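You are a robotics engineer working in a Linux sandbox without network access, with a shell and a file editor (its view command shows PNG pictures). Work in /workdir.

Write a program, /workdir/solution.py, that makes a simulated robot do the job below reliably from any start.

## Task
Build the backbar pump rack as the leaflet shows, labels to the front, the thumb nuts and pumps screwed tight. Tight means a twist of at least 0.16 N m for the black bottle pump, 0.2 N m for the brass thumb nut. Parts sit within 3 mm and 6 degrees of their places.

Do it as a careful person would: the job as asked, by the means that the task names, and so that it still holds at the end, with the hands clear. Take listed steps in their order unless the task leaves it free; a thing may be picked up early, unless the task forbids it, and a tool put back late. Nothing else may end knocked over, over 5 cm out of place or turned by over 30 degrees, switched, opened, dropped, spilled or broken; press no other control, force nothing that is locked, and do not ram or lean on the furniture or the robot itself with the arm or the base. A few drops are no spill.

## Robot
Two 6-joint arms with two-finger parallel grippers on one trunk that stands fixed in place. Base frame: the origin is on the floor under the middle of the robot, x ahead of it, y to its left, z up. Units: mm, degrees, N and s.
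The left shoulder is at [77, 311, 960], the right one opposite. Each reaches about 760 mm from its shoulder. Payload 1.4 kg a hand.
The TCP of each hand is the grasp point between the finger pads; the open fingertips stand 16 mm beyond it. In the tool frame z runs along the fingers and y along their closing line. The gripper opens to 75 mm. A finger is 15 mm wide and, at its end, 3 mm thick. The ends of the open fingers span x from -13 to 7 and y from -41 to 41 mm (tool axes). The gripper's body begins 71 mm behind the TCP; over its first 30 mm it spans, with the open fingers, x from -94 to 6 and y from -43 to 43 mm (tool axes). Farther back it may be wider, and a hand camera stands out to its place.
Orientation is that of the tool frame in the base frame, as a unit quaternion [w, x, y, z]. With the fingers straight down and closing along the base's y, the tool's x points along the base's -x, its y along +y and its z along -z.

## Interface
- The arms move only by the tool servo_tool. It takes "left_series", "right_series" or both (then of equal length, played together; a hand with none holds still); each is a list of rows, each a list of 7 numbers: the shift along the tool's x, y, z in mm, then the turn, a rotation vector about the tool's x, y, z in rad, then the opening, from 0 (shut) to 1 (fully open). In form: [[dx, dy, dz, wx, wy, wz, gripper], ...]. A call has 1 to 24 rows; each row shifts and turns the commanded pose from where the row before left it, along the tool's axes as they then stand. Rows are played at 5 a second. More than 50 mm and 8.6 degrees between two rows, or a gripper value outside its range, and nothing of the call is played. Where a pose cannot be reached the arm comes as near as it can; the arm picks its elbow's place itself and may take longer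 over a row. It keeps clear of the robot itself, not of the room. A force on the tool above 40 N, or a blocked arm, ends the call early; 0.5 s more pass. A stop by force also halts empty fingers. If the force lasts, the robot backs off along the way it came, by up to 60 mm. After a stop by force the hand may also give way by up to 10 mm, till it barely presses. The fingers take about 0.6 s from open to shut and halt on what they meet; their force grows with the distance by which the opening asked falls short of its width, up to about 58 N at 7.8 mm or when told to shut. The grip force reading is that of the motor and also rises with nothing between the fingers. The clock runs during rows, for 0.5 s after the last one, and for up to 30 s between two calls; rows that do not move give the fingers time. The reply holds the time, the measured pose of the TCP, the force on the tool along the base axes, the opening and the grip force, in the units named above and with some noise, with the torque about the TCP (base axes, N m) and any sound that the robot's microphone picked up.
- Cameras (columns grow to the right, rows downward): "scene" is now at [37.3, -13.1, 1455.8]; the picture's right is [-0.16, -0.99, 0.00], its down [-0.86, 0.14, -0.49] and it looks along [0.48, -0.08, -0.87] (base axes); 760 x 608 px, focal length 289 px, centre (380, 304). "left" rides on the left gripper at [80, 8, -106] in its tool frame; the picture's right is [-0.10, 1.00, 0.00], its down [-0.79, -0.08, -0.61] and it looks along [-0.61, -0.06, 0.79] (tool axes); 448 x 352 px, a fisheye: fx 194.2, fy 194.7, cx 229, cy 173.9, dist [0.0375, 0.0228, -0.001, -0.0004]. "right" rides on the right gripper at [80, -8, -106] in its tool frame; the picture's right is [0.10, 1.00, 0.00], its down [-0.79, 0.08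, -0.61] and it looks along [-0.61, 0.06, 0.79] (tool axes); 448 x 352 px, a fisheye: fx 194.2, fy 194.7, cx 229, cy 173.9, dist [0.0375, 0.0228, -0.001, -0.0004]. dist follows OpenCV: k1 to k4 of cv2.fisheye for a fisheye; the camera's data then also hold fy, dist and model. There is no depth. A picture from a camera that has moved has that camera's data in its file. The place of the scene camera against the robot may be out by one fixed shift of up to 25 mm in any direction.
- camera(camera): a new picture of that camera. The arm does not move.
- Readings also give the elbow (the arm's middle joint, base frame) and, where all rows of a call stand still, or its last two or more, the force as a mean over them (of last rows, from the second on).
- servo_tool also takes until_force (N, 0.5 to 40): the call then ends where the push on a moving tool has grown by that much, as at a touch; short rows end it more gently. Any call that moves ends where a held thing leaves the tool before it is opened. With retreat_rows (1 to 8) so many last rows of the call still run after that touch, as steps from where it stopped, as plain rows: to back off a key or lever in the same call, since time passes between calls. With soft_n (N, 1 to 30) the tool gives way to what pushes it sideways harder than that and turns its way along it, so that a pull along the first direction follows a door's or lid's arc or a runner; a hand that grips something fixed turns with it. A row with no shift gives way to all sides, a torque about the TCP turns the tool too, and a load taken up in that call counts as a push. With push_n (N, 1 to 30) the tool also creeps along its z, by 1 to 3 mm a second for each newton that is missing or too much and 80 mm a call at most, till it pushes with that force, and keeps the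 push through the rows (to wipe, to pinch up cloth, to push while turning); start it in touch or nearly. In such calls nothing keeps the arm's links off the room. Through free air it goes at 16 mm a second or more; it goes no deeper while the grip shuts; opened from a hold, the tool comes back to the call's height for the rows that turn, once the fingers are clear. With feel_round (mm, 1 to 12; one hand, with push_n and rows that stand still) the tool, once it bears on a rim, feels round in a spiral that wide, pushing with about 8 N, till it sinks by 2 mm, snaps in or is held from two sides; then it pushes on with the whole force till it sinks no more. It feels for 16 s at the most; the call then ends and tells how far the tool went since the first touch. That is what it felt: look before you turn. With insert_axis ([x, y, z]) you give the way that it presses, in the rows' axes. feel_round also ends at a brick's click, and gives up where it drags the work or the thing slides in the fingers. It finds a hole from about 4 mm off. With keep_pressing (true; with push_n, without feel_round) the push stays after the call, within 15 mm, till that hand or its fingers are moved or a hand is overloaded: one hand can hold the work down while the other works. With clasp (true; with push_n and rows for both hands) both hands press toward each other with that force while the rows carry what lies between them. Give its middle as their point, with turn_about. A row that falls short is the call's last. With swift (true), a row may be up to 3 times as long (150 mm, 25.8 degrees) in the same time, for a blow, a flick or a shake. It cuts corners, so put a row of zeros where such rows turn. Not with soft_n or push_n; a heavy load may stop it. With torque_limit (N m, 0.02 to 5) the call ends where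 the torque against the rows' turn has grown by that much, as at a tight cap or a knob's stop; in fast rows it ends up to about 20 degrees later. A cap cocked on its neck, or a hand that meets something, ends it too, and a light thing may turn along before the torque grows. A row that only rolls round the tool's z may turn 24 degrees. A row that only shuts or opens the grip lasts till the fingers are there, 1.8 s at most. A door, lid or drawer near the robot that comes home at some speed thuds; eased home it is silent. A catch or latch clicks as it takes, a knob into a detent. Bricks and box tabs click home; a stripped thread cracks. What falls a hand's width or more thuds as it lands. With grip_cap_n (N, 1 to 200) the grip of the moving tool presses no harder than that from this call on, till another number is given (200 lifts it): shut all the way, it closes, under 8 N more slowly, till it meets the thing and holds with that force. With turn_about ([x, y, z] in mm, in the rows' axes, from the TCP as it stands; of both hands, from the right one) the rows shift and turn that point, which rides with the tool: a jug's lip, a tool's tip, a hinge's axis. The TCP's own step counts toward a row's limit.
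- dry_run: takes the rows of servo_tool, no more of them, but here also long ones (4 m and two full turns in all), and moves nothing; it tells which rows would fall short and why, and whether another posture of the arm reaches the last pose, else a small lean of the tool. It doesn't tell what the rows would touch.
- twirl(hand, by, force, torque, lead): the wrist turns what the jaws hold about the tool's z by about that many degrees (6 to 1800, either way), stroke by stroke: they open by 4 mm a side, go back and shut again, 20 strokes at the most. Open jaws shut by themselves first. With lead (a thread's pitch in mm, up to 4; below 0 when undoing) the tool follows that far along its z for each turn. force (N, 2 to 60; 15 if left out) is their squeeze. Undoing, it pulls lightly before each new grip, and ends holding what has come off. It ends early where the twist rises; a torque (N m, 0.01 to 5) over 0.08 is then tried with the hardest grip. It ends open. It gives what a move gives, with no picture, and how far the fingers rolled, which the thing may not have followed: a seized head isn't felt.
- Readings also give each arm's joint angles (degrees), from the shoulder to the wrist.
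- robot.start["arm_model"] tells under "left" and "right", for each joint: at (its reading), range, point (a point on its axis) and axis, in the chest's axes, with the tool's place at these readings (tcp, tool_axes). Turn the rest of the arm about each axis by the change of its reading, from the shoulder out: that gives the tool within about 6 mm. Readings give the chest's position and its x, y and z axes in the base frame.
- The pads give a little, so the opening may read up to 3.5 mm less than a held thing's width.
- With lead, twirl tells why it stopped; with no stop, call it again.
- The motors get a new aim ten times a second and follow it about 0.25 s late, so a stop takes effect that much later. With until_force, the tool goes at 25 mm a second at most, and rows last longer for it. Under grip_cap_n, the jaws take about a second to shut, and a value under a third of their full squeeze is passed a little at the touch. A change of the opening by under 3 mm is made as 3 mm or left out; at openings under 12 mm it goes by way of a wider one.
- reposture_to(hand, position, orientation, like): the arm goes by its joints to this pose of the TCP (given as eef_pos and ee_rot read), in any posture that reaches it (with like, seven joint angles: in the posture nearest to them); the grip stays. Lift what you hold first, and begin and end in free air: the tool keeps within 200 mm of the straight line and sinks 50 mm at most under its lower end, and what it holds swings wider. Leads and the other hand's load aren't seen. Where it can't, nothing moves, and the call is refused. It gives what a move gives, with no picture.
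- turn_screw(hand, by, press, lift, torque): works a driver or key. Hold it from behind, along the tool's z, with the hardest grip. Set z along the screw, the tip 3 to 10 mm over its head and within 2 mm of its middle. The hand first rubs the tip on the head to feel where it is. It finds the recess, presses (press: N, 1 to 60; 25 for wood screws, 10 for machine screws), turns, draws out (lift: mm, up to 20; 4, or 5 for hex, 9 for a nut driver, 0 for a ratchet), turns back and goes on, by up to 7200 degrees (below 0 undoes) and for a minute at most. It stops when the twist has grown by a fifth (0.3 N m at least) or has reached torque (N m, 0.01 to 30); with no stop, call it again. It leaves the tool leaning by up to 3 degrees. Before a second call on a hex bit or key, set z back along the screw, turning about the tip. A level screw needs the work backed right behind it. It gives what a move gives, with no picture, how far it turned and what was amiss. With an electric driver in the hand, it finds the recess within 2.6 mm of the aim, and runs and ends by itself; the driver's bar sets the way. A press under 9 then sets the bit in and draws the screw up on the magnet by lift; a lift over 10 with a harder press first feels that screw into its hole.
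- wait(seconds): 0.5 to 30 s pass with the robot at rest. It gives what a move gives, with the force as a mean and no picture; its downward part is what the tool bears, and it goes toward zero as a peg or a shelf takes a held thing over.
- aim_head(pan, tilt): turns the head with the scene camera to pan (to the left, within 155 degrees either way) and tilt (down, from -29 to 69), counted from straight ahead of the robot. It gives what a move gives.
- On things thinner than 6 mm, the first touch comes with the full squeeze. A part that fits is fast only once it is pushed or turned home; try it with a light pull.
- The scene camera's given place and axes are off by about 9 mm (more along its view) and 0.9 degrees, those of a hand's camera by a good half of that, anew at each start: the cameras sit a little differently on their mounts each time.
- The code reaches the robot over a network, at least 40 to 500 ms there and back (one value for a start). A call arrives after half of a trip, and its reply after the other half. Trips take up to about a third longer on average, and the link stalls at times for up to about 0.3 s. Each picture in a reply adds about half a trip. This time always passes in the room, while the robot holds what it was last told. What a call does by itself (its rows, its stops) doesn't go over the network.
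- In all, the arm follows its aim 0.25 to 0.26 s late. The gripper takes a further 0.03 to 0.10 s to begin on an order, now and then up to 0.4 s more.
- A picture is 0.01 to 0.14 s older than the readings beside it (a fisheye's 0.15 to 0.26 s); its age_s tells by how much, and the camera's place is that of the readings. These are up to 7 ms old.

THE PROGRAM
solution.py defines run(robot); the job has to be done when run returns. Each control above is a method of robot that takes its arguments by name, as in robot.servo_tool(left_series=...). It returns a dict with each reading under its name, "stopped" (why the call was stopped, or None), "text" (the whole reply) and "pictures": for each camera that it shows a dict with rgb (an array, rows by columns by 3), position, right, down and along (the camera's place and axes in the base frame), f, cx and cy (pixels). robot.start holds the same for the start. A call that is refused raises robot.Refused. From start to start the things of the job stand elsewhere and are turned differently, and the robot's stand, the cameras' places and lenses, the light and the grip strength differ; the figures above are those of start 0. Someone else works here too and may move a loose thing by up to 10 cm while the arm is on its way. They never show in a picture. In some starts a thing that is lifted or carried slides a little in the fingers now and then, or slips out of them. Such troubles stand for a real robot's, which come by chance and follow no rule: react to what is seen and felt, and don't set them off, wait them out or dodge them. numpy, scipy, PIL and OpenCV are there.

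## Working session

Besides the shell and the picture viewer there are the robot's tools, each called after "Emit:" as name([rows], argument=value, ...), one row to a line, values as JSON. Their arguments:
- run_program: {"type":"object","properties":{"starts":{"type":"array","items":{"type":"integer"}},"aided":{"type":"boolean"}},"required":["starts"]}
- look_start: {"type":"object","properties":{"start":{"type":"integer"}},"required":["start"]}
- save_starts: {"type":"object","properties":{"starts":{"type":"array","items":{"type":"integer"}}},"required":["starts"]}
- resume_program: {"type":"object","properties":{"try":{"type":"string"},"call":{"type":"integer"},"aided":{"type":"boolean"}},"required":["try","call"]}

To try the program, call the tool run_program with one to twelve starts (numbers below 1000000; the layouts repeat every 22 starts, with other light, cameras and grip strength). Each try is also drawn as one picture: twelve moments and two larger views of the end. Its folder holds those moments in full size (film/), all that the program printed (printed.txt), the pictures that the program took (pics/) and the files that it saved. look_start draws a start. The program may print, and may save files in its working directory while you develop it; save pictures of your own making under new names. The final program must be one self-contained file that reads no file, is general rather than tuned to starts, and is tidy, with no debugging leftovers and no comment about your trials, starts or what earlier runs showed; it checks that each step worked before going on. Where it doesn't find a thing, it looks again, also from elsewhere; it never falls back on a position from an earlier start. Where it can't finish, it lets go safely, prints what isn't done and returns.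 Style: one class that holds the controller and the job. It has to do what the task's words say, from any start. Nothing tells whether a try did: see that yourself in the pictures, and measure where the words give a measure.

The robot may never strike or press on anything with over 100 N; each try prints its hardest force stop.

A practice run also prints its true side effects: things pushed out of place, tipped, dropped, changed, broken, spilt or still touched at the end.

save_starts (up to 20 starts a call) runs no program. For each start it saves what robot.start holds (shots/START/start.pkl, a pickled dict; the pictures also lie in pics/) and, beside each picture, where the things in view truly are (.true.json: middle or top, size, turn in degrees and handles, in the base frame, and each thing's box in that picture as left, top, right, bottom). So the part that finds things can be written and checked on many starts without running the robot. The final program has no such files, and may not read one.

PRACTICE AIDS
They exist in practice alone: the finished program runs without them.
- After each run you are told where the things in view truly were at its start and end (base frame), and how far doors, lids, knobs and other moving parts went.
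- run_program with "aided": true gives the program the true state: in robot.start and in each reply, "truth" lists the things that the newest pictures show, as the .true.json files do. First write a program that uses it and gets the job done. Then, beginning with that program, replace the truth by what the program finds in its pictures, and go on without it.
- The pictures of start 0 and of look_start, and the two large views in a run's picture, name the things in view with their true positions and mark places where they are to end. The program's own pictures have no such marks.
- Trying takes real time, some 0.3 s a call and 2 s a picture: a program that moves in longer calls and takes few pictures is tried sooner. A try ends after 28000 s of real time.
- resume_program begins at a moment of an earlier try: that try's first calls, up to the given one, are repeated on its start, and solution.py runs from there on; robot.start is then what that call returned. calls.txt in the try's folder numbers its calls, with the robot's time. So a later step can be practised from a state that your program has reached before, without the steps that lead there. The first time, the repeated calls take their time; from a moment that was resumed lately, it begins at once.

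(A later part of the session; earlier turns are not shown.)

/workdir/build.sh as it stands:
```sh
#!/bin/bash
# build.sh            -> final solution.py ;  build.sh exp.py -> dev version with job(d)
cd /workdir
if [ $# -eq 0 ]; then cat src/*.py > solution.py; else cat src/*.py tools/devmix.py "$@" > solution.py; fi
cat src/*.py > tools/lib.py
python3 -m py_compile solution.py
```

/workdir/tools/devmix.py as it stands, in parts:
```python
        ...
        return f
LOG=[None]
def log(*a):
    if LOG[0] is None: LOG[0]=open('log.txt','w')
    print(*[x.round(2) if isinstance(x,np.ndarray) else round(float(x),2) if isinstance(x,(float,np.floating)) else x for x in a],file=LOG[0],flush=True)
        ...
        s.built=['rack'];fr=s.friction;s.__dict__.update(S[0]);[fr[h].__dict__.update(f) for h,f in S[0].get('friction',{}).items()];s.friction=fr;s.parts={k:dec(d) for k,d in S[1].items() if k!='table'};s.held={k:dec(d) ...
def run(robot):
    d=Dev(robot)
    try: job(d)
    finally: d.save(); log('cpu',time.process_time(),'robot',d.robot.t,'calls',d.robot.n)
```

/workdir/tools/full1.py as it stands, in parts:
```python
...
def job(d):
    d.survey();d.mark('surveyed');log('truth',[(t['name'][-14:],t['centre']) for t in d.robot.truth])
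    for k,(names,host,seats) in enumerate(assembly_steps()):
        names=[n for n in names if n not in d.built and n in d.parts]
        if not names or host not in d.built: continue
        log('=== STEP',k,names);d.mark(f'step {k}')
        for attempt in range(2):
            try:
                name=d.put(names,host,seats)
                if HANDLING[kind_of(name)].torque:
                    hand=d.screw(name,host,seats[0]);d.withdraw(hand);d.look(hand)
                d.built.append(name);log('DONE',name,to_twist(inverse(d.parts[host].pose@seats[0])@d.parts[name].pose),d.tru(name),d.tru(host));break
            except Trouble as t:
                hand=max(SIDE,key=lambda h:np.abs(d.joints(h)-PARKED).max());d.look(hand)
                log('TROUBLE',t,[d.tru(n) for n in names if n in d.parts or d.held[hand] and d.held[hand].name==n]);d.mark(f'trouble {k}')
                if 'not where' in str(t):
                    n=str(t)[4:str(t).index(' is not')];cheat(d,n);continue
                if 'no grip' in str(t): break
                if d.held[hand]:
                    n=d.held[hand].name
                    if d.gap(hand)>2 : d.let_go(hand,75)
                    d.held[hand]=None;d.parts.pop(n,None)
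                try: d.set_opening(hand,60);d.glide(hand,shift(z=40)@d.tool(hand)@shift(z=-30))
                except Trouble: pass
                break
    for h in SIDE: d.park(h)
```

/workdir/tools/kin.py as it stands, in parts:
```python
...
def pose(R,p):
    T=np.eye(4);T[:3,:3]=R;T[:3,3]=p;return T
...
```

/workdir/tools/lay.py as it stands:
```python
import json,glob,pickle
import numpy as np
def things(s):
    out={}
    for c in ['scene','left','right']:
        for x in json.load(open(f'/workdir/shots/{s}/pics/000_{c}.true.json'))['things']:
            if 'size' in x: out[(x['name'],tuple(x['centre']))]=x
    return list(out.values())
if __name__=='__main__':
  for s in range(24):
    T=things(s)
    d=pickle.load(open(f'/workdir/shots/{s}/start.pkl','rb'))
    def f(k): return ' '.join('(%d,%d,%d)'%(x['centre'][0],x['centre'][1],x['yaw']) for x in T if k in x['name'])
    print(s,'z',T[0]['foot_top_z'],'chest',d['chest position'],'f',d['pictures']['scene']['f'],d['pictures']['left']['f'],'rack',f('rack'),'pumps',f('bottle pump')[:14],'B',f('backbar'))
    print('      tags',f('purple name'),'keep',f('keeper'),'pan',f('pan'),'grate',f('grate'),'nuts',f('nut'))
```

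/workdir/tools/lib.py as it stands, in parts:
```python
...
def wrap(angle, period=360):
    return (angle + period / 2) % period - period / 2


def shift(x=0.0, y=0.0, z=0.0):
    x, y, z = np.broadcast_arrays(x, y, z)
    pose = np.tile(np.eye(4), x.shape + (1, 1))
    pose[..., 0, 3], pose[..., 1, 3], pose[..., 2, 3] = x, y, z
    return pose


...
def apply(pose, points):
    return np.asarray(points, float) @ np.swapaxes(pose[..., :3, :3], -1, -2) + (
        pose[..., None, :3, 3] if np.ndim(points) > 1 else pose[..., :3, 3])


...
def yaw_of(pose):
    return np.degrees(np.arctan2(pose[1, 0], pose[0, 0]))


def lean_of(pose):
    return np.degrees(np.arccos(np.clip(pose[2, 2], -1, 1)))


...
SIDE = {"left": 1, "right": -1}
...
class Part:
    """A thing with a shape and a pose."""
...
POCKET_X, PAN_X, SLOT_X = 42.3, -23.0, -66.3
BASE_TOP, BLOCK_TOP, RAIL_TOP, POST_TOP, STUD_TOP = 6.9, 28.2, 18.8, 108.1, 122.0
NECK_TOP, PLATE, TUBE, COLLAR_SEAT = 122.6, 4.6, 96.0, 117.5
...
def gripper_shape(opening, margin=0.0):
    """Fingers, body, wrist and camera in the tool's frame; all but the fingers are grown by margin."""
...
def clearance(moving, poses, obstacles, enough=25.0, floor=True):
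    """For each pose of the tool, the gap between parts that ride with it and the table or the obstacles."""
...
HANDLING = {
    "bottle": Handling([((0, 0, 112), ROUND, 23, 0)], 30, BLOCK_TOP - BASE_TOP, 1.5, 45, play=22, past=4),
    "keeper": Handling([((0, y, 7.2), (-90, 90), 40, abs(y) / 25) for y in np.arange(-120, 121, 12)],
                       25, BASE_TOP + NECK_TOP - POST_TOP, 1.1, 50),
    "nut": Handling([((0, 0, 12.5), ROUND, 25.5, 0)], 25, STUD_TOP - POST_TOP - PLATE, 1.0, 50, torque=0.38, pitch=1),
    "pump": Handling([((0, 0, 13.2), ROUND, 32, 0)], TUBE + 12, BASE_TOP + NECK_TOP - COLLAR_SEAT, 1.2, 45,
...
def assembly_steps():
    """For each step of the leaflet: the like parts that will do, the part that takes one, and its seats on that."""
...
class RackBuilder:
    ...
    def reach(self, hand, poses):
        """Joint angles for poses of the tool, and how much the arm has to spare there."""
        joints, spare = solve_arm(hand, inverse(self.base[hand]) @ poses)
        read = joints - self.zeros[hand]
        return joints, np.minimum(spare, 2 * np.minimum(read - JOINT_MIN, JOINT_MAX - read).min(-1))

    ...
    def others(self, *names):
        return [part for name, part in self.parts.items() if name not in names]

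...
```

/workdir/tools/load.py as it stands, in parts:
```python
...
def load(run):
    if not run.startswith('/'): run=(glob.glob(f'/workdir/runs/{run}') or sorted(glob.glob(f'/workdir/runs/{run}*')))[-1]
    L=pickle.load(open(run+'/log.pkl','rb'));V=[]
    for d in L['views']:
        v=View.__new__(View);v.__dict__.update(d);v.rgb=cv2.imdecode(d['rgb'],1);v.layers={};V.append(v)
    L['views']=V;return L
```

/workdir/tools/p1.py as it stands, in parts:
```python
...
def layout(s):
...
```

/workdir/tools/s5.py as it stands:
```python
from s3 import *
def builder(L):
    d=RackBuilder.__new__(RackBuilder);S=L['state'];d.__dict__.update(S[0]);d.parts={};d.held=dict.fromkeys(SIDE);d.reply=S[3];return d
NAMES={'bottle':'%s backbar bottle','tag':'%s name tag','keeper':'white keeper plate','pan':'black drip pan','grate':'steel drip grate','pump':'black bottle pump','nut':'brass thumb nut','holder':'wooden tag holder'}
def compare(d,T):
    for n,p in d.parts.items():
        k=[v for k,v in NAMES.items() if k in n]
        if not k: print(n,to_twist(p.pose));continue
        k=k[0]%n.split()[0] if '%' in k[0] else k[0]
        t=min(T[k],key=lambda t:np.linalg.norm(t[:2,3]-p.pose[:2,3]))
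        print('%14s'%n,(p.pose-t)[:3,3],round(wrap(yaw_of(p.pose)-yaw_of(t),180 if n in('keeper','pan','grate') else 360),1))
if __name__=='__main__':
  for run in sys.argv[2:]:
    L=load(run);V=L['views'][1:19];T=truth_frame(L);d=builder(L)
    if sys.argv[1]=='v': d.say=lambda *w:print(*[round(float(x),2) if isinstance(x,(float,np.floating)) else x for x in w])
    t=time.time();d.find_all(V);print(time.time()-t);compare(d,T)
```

View /workdir/start0/pics/000_scene.png

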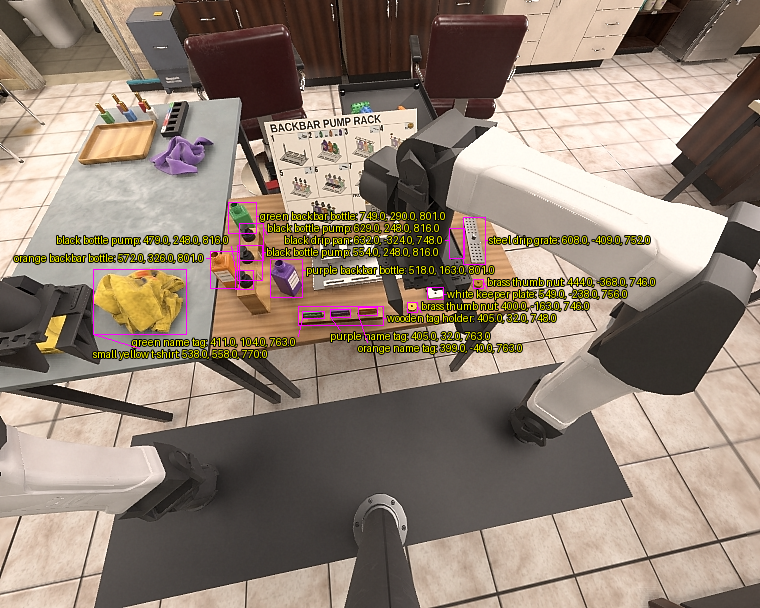

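```bash
cd /workdir/tools && cat > t5.py <<'E'
from p1 import *
for s in map(int,sys.argv[1:]):
    d,F=layout(s);d.mount={h:shift(80,0,-106) for h in SIDE};d.built=['rack']
    print(s,F[:3,3],yaw_of(F),{n:apply(F,p.pose[:3,3])[:2].round() for n,p in d.parts.items() if 'nut' in n})
    for names,host,seats in assembly_steps()[:4]:
        d.parts[names[0]].pose=d.parts[host].pose@seats[0]
    how=HANDLING['nut']
    for hand in SIDE:
        for n in ('nut 1','nut 2'):
            if n not in d.parts: continue
            sp=d.reach(hand,d.parts[n].pose@how.grips)[1];print(hand,n,'take best',sp.max().round(),'tilts',np.unique((180-np.array([lean_of(g) for g in how.grips[sp>2]])).round()))
        for y in (123,-123):
            G=shift(POCKET_X,y,POST_TOP+PLATE+9)@how.grips
            sp=d.reach(hand,G)[1];ok=np.flatnonzero(sp>2)
            gr=Part('g',gripper_shape(42,2),np.eye(4));c=clearance([gr],G[ok],d.others()) if len(ok) else np.zeros(0)
            t=np.array([180-lean_of(g) for g in G[ok]]).round();a=np.array([wrap(yaw_of(g)+180) for g in G[ok]])
            print(hand,y,sp.max().round(),{int(k):(int(a[(t==k)&(c>1)].min()),int(a[(t==k)&(c>1)].max())) for k in np.unique(t[c>1])})
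E
python3 t5.py 5 0 7
```

```text
5 [575.1 -35.5 740. ] 0.0 {'nut 1': array([ 455., -287.]), 'nut 2': array([ 439., -372.])}
left nut 1 take best 50.0 tilts [55. 60. 65. 70. 75. 80. 85.]
left nut 2 take best -11.0 tilts []
left 123 133.0 {30: (-22, -15), 35: (-52, 14), 40: (-67, 22), 45: (-67, 30), 50: (-52, 30), 55: (-52, 37), 60: (-52, 37), 65: (-45, 37), 70: (-45, 45), 75: (-52, 45), 80: (-60, 45), 85: (-60, 30)}
left -123 57.0 {65: (-60, -22), 70: (-67, -15), 75: (-67, -7), 80: (-67, 0), 85: (-30, 0)}
right nut 1 take best 135.0 tilts [15. 20. 25. 30. 35. 40. 45. 50. 55. 60. 65. 70. 75. 80. 85.]
right nut 2 take best 133.0 tilts [15. 20. 25. 30. 35. 40. 45. 50. 55. 60. 65. 70. 75. 80. 85.]
right 123 94.0 {50: (22, 45), 55: (7, 60), 60: (0, 67), 65: (-7, 67), 70: (-7, 67), 75: (-15, 67), 80: (-15, 67), 85: (-22, 30)}
right -123 143.0 {30: (-22, 52), 35: (-30, 60), 40: (-37, 67), 45: (-45, 75), 50: (-45, 75), 55: (-52, 75), 60: (-52, 82), 65: (-52, 82), 70: (-52, 82), 75: (-52, 82), 80: (-52, 82), 85: (-30, 82)}
0 [575.1 -35.5 740. ] 0.0 {'nut 1': array([ 400., -163.]), 'nut 2': array([ 444., -368.])}
left nut 1 take best 128.0 tilts [20. 25. 30. 35. 40. 45. 50. 55. 60. 65. 70. 75. 80. 85.]
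left nut 2 take best -10.0 tilts []
left 123 133.0 {30: (-22, -15), 35: (-52, 14), 40: (-67, 22), 45: (-67, 30), 50: (-52, 30), 55: (-52, 37), 60: (-52, 37), 65: (-45, 37), 70: (-45, 45), 75: (-52, 45), 80: (-60, 45), 85: (-60, 30)}
left -123 57.0 {65: (-60, -22), 70: (-67, -15), 75: (-67, -7), 80: (-67, 0), 85: (-30, 0)}
right nut 1 take best 125.0 tilts [15. 20. 25. 30. 35. 40. 45. 50. 55. 60. 65. 70. 75. 80. 85.]
right nut 2 take best 134.0 tilts [15. 20. 25. 30. 35. 40. 45. 50. 55. 60. 65. 70. 75. 80. 85.]
right 123 94.0 {50: (22, 45), 55: (7, 60), 60: (0, 67), 65: (-7, 67), 70: (-7, 67), 75: (-15, 67), 80: (-15, 67), 85: (-22, 30)}
right -123 143.0 {30: (-22, 52), 35: (-30, 60), 40: (-37, 67), 45: (-45, 75), 50: (-45, 75), 55: (-52, 75), 60: (-52, 82), 65: (-52, 82), 70: (-52, 82), 75: (-52, 82), 80: (-52, 82), 85: (-30, 82)}
7 [575.1  64.5 740. ] 0.0 {'nut 1': array([ 436., -187.]), 'nut 2': array([ 429., -301.])}
left nut 1 take best 111.0 tilts [30. 35. 40. 45. 50. 55. 60. 65. 70. 75. 80. 85.]
left nut 2 take best 52.0 tilts [55. 60. 65. 70. 75. 80. 85.]
left 123 143.0 {25: (-30, 7), 30: (-52, 30), 35: (-60, 37), 40: (-67, 45), 45: (-75, 52), 50: (-52, 52), 55: (-52, 52), 60: (-52, 52), 65: (-45, 52), 70: (-45, 52), 75: (-52, 60), 80: (-60, 60), 85: (-60, 30)}
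left -123 101.0 {45: (-37, -30), 50: (-60, -7), 55: (-67, 0), 60: (-67, 7), 65: (-67, 14), 70: (-67, 14), 75: (-67, 22), 80: (-67, 22), 85: (-30, 22)}
right nut 1 take best 135.0 tilts [15. 20. 25. 30. 35. 40. 45. 50. 55. 60. 65. 70. 75. 80. 85.]
right nut 2 take best 126.0 tilts [15. 20. 25. 30. 35. 40. 45. 50. 55. 60. 65. 70. 75. 80. 85.]
right 123 38.0 {70: (30, 52), 75: (14, 67), 80: (14, 67), 85: (7, 30)}
right -123 130.0 {35: (0, 45), 40: (-15, 60), 45: (-22, 67), 50: (-30, 75), 55: (-30, 75), 60: (-37, 82), 65: (-37, 82), 70: (-37, 82), 75: (-37, 90), 80: (-45, 90), 85: (-30, 90)}
```

```bash
cd /workdir && python3 - <<'E'
s=open('tools/full1.py').read()
s=s.replace("    for k,(names,host,seats) in enumerate(assembly_steps()):\n","    log('cwd',os.getcwd(),START())\n    for k,(names,host,seats) in enumerate(assembly_steps()):\n        if k not in SUB.get(START(),range(99)): continue\n")
s="SUB={1:range(6),3:range(6),2:(0,1,2,6,7,8),4:range(9,14),7:range(9,14),18:range(9,14)}\n"+s
open('tools/full1.py','w').write(s)
s=open('tools/devmix.py').read()
s=s.replace("def run(robot):","import resource,re\ndef START():\n    m=re.findall(r'start(\\d+)',os.getcwd());return int(m[-1]) if m else -1\ndef run(robot):")
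s=s.replace("'calls',d.robot.n)","'calls',d.robot.n,'rss',resource.getrusage(0).ru_maxrss//1000,'wall',time.time()-T0)")
s=s.replace("LOG=[None]","LOG=[None];T0=time.time()")
open('tools/devmix.py','w').write(s)
E
./build.sh tools/full1.py; ls runs/026_start1; grep -rn "getcwd\|cwd" runs/0*/log.txt runs/0*/printed.txt 2>/dev/null | head -3; cat runs/026_start1/printed.txt | head; python3 - <<'E'
import pickle
for s in (1,2,3,4,7,18):
    S=pickle.load(open(f'/workdir/shots/{s}/start.pkl','rb'));print(s,S['left_eef_pos'],S['right_eef_pos'],[k for k in S if 'start' in k])
E
```

```text
calls.txt
film
film.png
log.pkl
log.txt
pics
printed.txt
solution.py
Traceback (most recent call last):
  File "solution.py", line 1642, in run
    try: job(d)
         ~~~^^^
  File "solution.py", line 1653, in job
    d.follow(hand,[axis@turn(2,-15*(i-j))@inverse(axis)@T for j in (.75,.5,.25,0)],free=False)
1 [276.7, 443.0, 999.4] [293.2, -163.2, 1003.2] []
2 [299.0, 146.2, 1003.8] [308.2, -129.0, 1004.2] []
3 [254.2, 470.0, 1000.0] [305.8, -133.3, 1003.4] []
4 [287.9, 166.5, 1023.7] [308.5, -126.4, 1003.6] []
7 [240.7, 480.3, 1002.3] [277.0, -438.5, 1000.8] []
18 [306.2, 303.7, 1002.2] [272.0, -286.4, 1002.5] []
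```

```bash
cd /workdir && python3 - <<'E'
import pickle,json
T={s:pickle.load(open(f'/workdir/shots/{s}/start.pkl','rb'))['left_eef_pos'] for s in range(24)}
json.dump({s:list(map(float,v)) for s,v in T.items()},open('tools/starts.json','w'))
s=open('tools/devmix.py').read()
s=s.replace("""    m=re.findall(r'start(\\d+)',os.getcwd());return int(m[-1]) if m else -1
def run(robot):""","""    import json
    T=json.load(open('/workdir/tools/starts.json'));k=min(T,key=lambda k:np.linalg.norm(np.subtract(T[k],FIRST[0])))
    return int(k) if np.linalg.norm(np.subtract(T[k],FIRST[0]))<2 else -1
FIRST=[None]
def run(robot):
    FIRST[0]=robot.start['left_eef_pos']""")
open('tools/devmix.py','w').write(s)
E
./build.sh tools/full1.py; tail -12 tools/devmix.py
```

```text
        s.built=['rack'];fr=s.friction;s.__dict__.update(S[0]);[fr[h].__dict__.update(f) for h,f in S[0].get('friction',{}).items()];s.friction=fr;s.parts={k:dec(d) for k,d in S[1].items() if k!='table'};s.held={k:dec(d) for k,d in S[2].items()};s.reply=S[3]
import resource,re
def START():
    import json
    T=json.load(open('/workdir/tools/starts.json'));k=min(T,key=lambda k:np.linalg.norm(np.subtract(T[k],FIRST[0])))
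    return int(k) if np.linalg.norm(np.subtract(T[k],FIRST[0]))<2 else -1
FIRST=[None]
def run(robot):
    FIRST[0]=robot.start['left_eef_pos']
    d=Dev(robot)
    try: job(d)
    finally: d.save(); log('cpu',time.process_time(),'robot',d.robot.t,'calls',d.robot.n,'rss',resource.getrusage(0).ru_maxrss//1000,'wall',time.time()-T0)
```

Emit:
run_program(starts=[1,3,2,4,7,18], aided=true)

```text
start 1: the program ran to its end; ended at 1173 s after 490 calls; force stops 0; side effects: none; picture: runs/027_start1/film.png
truly, at the start (base frame, mm): purple backbar bottle middle [544.0, 145.0, 801.0], turned -5.0 degrees; purple name tag middle [352.0, 23.0, 763.0], turned -97.0 degrees; orange backbar bottle middle [641.0, 284.0, 801.0], turned -100.0 degrees; orange name tag middle [343.0, -48.0, 763.0], turned -97.0 degrees; green backbar bottle middle [446.0, 326.0, 801.0], turned -152.0 degrees; green name tag middle [360.0, 95.0, 763.0], turned -97.0 degrees; white keeper plate middle [421.0, -215.0, 756.0], turned -2.0 degrees; black drip pan middle [566.0, -313.0, 748.0], turned 2.0 degrees; steel drip grate middle [507.0, -420.0, 752.0], turned -7.0 degrees; black bottle pump middle [379.0, 248.0, 816.0], turned -90.0 degrees; black bottle pump middle [454.0, 248.0, 816.0], turned -90.0 degrees; black bottle pump middle [529.0, 248.0, 816.0], turned -90.0 degrees; brass thumb nut middle [301.0, -325.0, 746.0], turned -99.0 degrees; brass thumb nut middle [356.0, -314.0, 746.0], turned -72.0 degrees; wooden plate rest middle [421.0, -215.0, 747.0], turned -92.0 degrees; small yellow t-shirt middle [438.0, 558.0, 770.0], its own corners (two of the hem, then the upper outer ends) [[422.0, 593.0, 748.0], [420.0, 566.0, 741.0], [352.0, 501.0, 741.0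], [538.0, 587.0, 741.0]], the middle of its top edge [463.0, 516.0, 741.0], 21% lying open
truly, at the end (base frame, mm): purple backbar bottle middle [518.0, 37.0, 809.0], turned -90.0 degrees; purple name tag middle [352.0, 23.0, 763.0], turned -97.0 degrees; orange backbar bottle middle [518.0, -35.0, 809.0], turned -90.0 degrees; orange name tag middle [343.0, -48.0, 763.0], turned -97.0 degrees; green backbar bottle middle [517.0, -107.0, 809.0], turned 91.0 degrees; green name tag middle [360.0, 95.0, 763.0], turned -97.0 degrees; white keeper plate middle [518.0, -36.0, 850.0], turned 90.0 degrees; black drip pan middle [566.0, -313.0, 748.0], turned 2.0 degrees; steel drip grate middle [507.0, -420.0, 752.0], turned -7.0 degrees; black bottle pump middle [379.0, 248.0, 816.0], turned -90.0 degrees; black bottle pump middle [454.0, 248.0, 816.0], turned -90.0 degrees; black bottle pump middle [529.0, 248.0, 816.0], turned -90.0 degrees; brass thumb nut middle [518.0, -158.0, 859.0], turned 167.0 degrees; brass thumb nut middle [517.0, 88.0, 859.0], turned -63.0 degrees; small yellow t-shirt middle [438.0, 558.0, 770.0], its own corners (two of the hem, then the upper outer ends) [[422.0, 593.0, 748.0], [420.0, 566.0, 741.0], [352.0, 501.0, 741.0], [538.0, 587.0, 741.0]], the middle of its top edge [463.0, 516.0, 741.0], 21% lying open; folded yellow t-shirt middle [405.0, 820.0, 771.0], turned -179.0 degrees

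start 3: the program ran to its end; ended at 644 s after 292 calls; force stops 0; side effects: none; picture: runs/027_start3/film.png
truly, at the start (base frame, mm): purple backbar bottle middle [731.0, 281.0, 801.0], turned -17.0 degrees; purple name tag middle [378.0, 24.0, 763.0], turned -71.0 degrees; orange backbar bottle middle [348.0, 343.0, 801.0], turned -158.0 degrees; orange name tag middle [401.0, -44.0, 763.0], turned -71.0 degrees; green backbar bottle middle [653.0, 270.0, 801.0], turned -155.0 degrees; green name tag middle [355.0, 92.0, 763.0], turned -71.0 degrees; white keeper plate middle [502.0, -180.0, 756.0], turned -5.0 degrees; black drip pan middle [515.0, -383.0, 748.0], turned 177.0 degrees; steel drip grate middle [550.0, -306.0, 752.0], turned -2.0 degrees; black bottle pump middle [429.0, 298.0, 816.0], turned -90.0 degrees; black bottle pump middle [504.0, 298.0, 816.0], turned -90.0 degrees; black bottle pump middle [579.0, 298.0, 816.0], turned -90.0 degrees; brass thumb nut middle [349.0, -248.0, 746.0], turned 33.0 degrees; brass thumb nut middle [377.0, -360.0, 746.0], turned -100.0 degrees; wooden tag holder middle [378.0, 24.0, 748.0], turned -71.0 degrees; wooden plate rest middle [502.0, -180.0, 747.0], turned -95.0 degrees
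truly, at the end (base frame, mm): purple backbar bottle middle [563.0, 89.0, 809.0], turned -89.0 degrees; purple name tag middle [378.0, 24.0, 763.0], turned -71.0 degrees; orange backbar bottle middle [564.0, 16.0, 809.0], turned 91.0 degrees; orange name tag middle [401.0, -44.0, 763.0], turned -71.0 degrees; green backbar bottle middle [566.0, -55.0, 809.0], turned 91.0 degrees; green name tag middle [355.0, 92.0, 763.0], turned -71.0 degrees; white keeper plate middle [487.0, 21.0, 759.0], turned 91.0 degrees; black drip pan middle [515.0, -383.0, 748.0], turned 177.0 degrees; steel drip grate middle [550.0, -306.0, 752.0], turned -2.0 degrees; black bottle pump middle [429.0, 298.0, 816.0], turned -90.0 degrees; black bottle pump middle [504.0, 298.0, 816.0], turned -90.0 degrees; black bottle pump middle [579.0, 298.0, 816.0], turned -90.0 degrees; brass thumb nut middle [562.0, 140.0, 865.0], turned 46.0 degrees; brass thumb nut middle [377.0, -360.0, 746.0], turned -100.0 degrees; wooden tag holder middle [378.0, 24.0, 748.0], turned -71.0 degrees; steel pump rack middle [521.0, 16.0, 801.0], turned -89.0 degrees

start 2: the program ran to its end; ended at 843 s after 427 calls; force stops 0; side effects: none; picture: runs/027_start2/film.png
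truly, at the start (base frame, mm): purple backbar bottle middle [727.0, 324.0, 801.0], turned -167.0 degrees; purple name tag middle [386.0, 82.0, 763.0], turned -85.0 degrees; orange backbar bottle middle [469.0, 212.0, 801.0], turned 139.0 degrees; orange name tag middle [393.0, 10.0, 763.0], turned -85.0 degrees; green backbar bottle middle [586.0, 205.0, 801.0], turned 84.0 degrees; green name tag middle [380.0, 154.0, 763.0], turned -85.0 degrees; white keeper plate middle [503.0, -169.0, 756.0], turned -1.0 degrees; black drip pan middle [533.0, -271.0, 748.0], turned -165.0 degrees; steel drip grate middle [554.0, -381.0, 752.0], turned 171.0 degrees; black bottle pump middle [429.0, 298.0, 816.0], turned -90.0 degrees; black bottle pump middle [504.0, 298.0, 816.0], turned -90.0 degrees; black bottle pump middle [579.0, 298.0, 816.0], turned -90.0 degrees; brass thumb nut middle [341.0, -253.0, 746.0], turned -73.0 degrees; brass thumb nut middle [356.0, -375.0, 746.0], turned -72.0 degrees; wooden tag holder middle [386.0, 82.0, 748.0], turned -85.0 degrees; wooden plate rest middle [503.0, -169.0, 747.0], turned -91.0 degrees
truly, at the end (base frame, mm): purple backbar bottle middle [567.0, 87.0, 809.0], turned -90.0 degrees; purple name tag middle [386.0, 82.0, 763.0], turned -85.0 degrees; orange backbar bottle middle [599.0, 26.0, 794.0], turned 79.0 degrees; orange name tag middle [393.0, 10.0, 763.0], turned -85.0 degrees; green backbar bottle middle [511.0, -56.0, 787.0], turned 88.0 degrees; green name tag middle [380.0, 154.0, 763.0], turned -85.0 degrees; white keeper plate middle [503.0, -169.0, 756.0], turned -1.0 degrees; black drip pan middle [533.0, -271.0, 748.0], turned -165.0 degrees; steel drip grate middle [554.0, -381.0, 752.0], turned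 171.0 degrees; black bottle pump middle [629.0, 24.0, 798.0], turned -99.0 degrees; black bottle pump middle [504.0, 298.0, 816.0], turned -90.0 degrees; black bottle pump middle [579.0, 298.0, 816.0], turned -90.0 degrees; brass thumb nut middle [341.0, -253.0, 746.0], turned -73.0 degrees; brass thumb nut middle [356.0, -375.0, 746.0], turned -72.0 degrees; small yellow t-shirt middle [488.0, 608.0, 770.0], its own corners (two of the hem, then the upper outer ends) [[472.0, 643.0, 748.0], [470.0, 616.0, 741.0], [402.0, 551.0, 741.0], [588.0, 637.0, 741.0]], the middle of its top edge [513.0, 566.0, 741.0], 21% lying open

start 4: the program ran to its end; ended at 403 s after 216 calls; force stops 0; side effects: none; picture: runs/027_start4/film.png
truly, at the start (base frame, mm): purple backbar bottle middle [459.0, 258.0, 801.0], turned 33.0 degrees; purple name tag middle [389.0, 25.0, 763.0], turned -78.0 degrees; orange backbar bottle middle [459.0, 436.0, 801.0], turned -47.0 degrees; orange name tag middle [404.0, -46.0, 763.0], turned -78.0 degrees; green backbar bottle middle [375.0, 207.0, 801.0], turned -12.0 degrees; green name tag middle [375.0, 95.0, 763.0], turned -78.0 degrees; white keeper plate middle [498.0, -133.0, 756.0], turned 0.0 degrees; black drip pan middle [527.0, -207.0, 748.0], turned 1.0 degrees; steel drip grate middle [545.0, -304.0, 752.0], turned -163.0 degrees; black bottle pump middle [429.0, 348.0, 816.0], turned -90.0 degrees; black bottle pump middle [504.0, 348.0, 816.0], turned -90.0 degrees; black bottle pump middle [579.0, 348.0, 816.0], turned -90.0 degrees; brass thumb nut middle [350.0, -249.0, 746.0], turned -39.0 degrees; brass thumb nut middle [372.0, -312.0, 746.0], turned -111.0 degrees; wooden tag holder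 middle [389.0, 25.0, 748.0], turned -78.0 degrees; wooden plate rest middle [498.0, -133.0, 747.0], turned -90.0 degrees
truly, at the end (base frame, mm): purple backbar bottle middle [459.0, 258.0, 801.0], turned 33.0 degrees; purple name tag middle [459.0, 136.0, 766.0], turned -90.0 degrees; orange backbar bottle middle [459.0, 436.0, 801.0], turned -47.0 degrees; orange name tag middle [459.0, 65.0, 766.0], turned -89.0 degrees; green backbar bottle middle [375.0, 207.0, 801.0], turned -12.0 degrees; green name tag middle [459.0, -8.0, 766.0], turned -90.0 degrees; white keeper plate middle [498.0, -133.0, 756.0], turned 0.0 degrees; black drip pan middle [502.0, 64.0, 756.0], turned 90.0 degrees; steel drip grate middle [504.0, 65.0, 764.0], turned -91.0 degrees; black bottle pump middle [429.0, 348.0, 816.0], turned -90.0 degrees; black bottle pump middle [504.0, 348.0, 816.0], turned -90.0 degrees; black bottle pump middle [579.0, 348.0, 816.0], turned -90.0 degrees; brass thumb nut middle [350.0, -249.0, 746.0], turned -39.0 degrees; brass thumb nut middle [372.0, -312.0, 746.0], turned -111.0 degrees; small yellow t-shirt middle [488.0, 658.0, 770.0], its own corners (two of the hem, then the upper outer ends) [[472.0, 693.0, 748.0], [470.0, 666.0, 741.0], [402.0, 601.0, 741.0], [588.0, 687.0, 741.0]], the middle of its top edge [513.0, 616.0, 741.0], 21% lying open

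start 7: the program ran to its end; ended at 309 s after 163 calls; force stops 0; side effects: none; picture: runs/027_start7/film.png
truly, at the start (base frame, mm): purple backbar bottle middle [512.0, 245.0, 801.0], turned -6.0 degrees; purple name tag middle [433.0, 49.0, 763.0], turned -103.0 degrees; orange backbar bottle middle [740.0, 381.0, 801.0], turned -129.0 degrees; orange name tag middle [417.0, -21.0, 763.0], turned -103.0 degrees; green backbar bottle middle [411.0, 222.0, 801.0], turned -129.0 degrees; green name tag middle [449.0, 119.0, 763.0], turned -103.0 degrees; white keeper plate middle [531.0, -126.0, 756.0], turned -5.0 degrees; black drip pan middle [575.0, -200.0, 748.0], turned 2.0 degrees; steel drip grate middle [591.0, -307.0, 752.0], turned 20.0 degrees; black bottle pump middle [479.0, 348.0, 816.0], turned -90.0 degrees; black bottle pump middle [554.0, 348.0, 816.0], turned -90.0 degrees; black bottle pump middle [629.0, 348.0, 816.0], turned -90.0 degrees; brass thumb nut middle [436.0, -187.0, 746.0], turned -97.0 degrees; brass thumb nut middle [429.0, -301.0, 746.0], turned -80.0 degrees; small yellow t-shirt middle [538.0, 658.0, 770.0], its own corners (two of the hem, then the upper outer ends) [[522.0, 693.0, 748.0], [520.0, 666.0, 741.0], [452.0, 601.0, 741.0], [638.0, 687.0, 741.0]], the middle of its top edge [563.0, 616.0, 741.0], 21% lying open
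truly, at the end (base frame, mm): purple backbar bottle middle [512.0, 245.0, 801.0], turned -6.0 degrees; purple name tag middle [509.0, 136.0, 766.0], turned -90.0 degrees; orange backbar bottle middle [740.0, 381.0, 801.0], turned -129.0 degrees; orange name tag middle [509.0, 65.0, 766.0], turned -90.0 degrees; green backbar bottle middle [411.0, 222.0, 801.0], turned -129.0 degrees; green name tag middle [509.0, -8.0, 766.0], turned -90.0 degrees; white keeper plate middle [531.0, -126.0, 756.0], turned -5.0 degrees; black drip pan middle [617.0, -223.0, 748.0], turned 1.0 degrees; steel drip grate middle [591.0, -307.0, 752.0], turned 20.0 degrees; black bottle pump middle [479.0, 348.0, 816.0], turned -90.0 degrees; black bottle pump middle [554.0, 348.0, 816.0], turned -90.0 degrees; black bottle pump middle [629.0, 348.0, 816.0], turned -90.0 degrees; brass thumb nut middle [436.0, -187.0, 746.0], turned -97.0 degrees; brass thumb nut middle [429.0, -301.0, 746.0], turned -80.0 degrees

start 18: the program ran to its end; ended at 330 s after 187 calls; force stops 0; side effects: none; picture: runs/027_start18/film.png
truly, at the start (base frame, mm): purple backbar bottle middle [676.0, -77.0, 801.0], turned -148.0 degrees; purple name tag middle [408.0, -282.0, 763.0], turned -149.0 degrees; orange backbar bottle middle [664.0, -308.0, 801.0], turned -120.0 degrees; orange name tag middle [346.0, -318.0, 763.0], turned -149.0 degrees; green backbar bottle middle [524.0, -146.0, 801.0], turned -10.0 degrees; green name tag middle [470.0, -245.0, 763.0], turned -149.0 degrees; white keeper plate middle [346.0, -510.0, 756.0], turned -44.0 degrees; black drip pan middle [272.0, -609.0, 748.0], turned -19.0 degrees; steel drip grate middle [189.0, -693.0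, 752.0], turned 140.0 degrees; black bottle pump middle [620.0, -128.0, 816.0], turned -135.0 degrees; black bottle pump middle [673.0, -181.0, 816.0], turned -135.0 degrees; black bottle pump middle [726.0, -234.0, 816.0], turned -135.0 degrees; brass thumb nut middle [197.0, -498.0, 746.0], turned -149.0 degrees; brass thumb nut middle [143.0, -480.0, 746.0], turned -151.0 degrees; wooden tag holder middle [408.0, -282.0, 748.0], turned -149.0 degrees; wooden plate rest middle [346.0, -510.0, 747.0], turned -134.0 degrees
truly, at the end (base frame, mm): purple backbar bottle middle [676.0, -77.0, 801.0], turned -148.0 degrees; purple name tag middle [493.0, -298.0, 766.0], turned -135.0 degrees; orange backbar bottle middle [664.0, -308.0, 801.0], turned -120.0 degrees; orange name tag middle [442.0, -349.0, 766.0], turned -135.0 degrees; green backbar bottle middle [524.0, -146.0, 801.0], turned -10.0 degrees; green name tag middle [391.0, -400.0, 766.0], turned -135.0 degrees; white keeper plate middle [346.0, -510.0, 756.0], turned -44.0 degrees; black drip pan middle [473.0, -379.0, 756.0], turned 45.0 degrees; steel drip grate middle [475.0, -379.0, 764.0], turned -135.0 degrees; black bottle pump middle [620.0, -128.0, 816.0], turned -135.0 degrees; black bottle pump middle [673.0, -181.0, 816.0], turned -135.0 degrees; black bottle pump middle [726.0, -234.0, 816.0], turned -135.0 degrees; brass thumb nut middle [197.0, -498.0, 746.0], turned -149.0 degrees; brass thumb nut middle [143.0, -480.0, 746.0], turned -151.0 degrees; wooden plate rest middle [346.0, -510.0, 747.0], turned -134.0 degrees; steel pump rack middle [487.0, -395.0, 801.0], turned -135.0 degrees
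```

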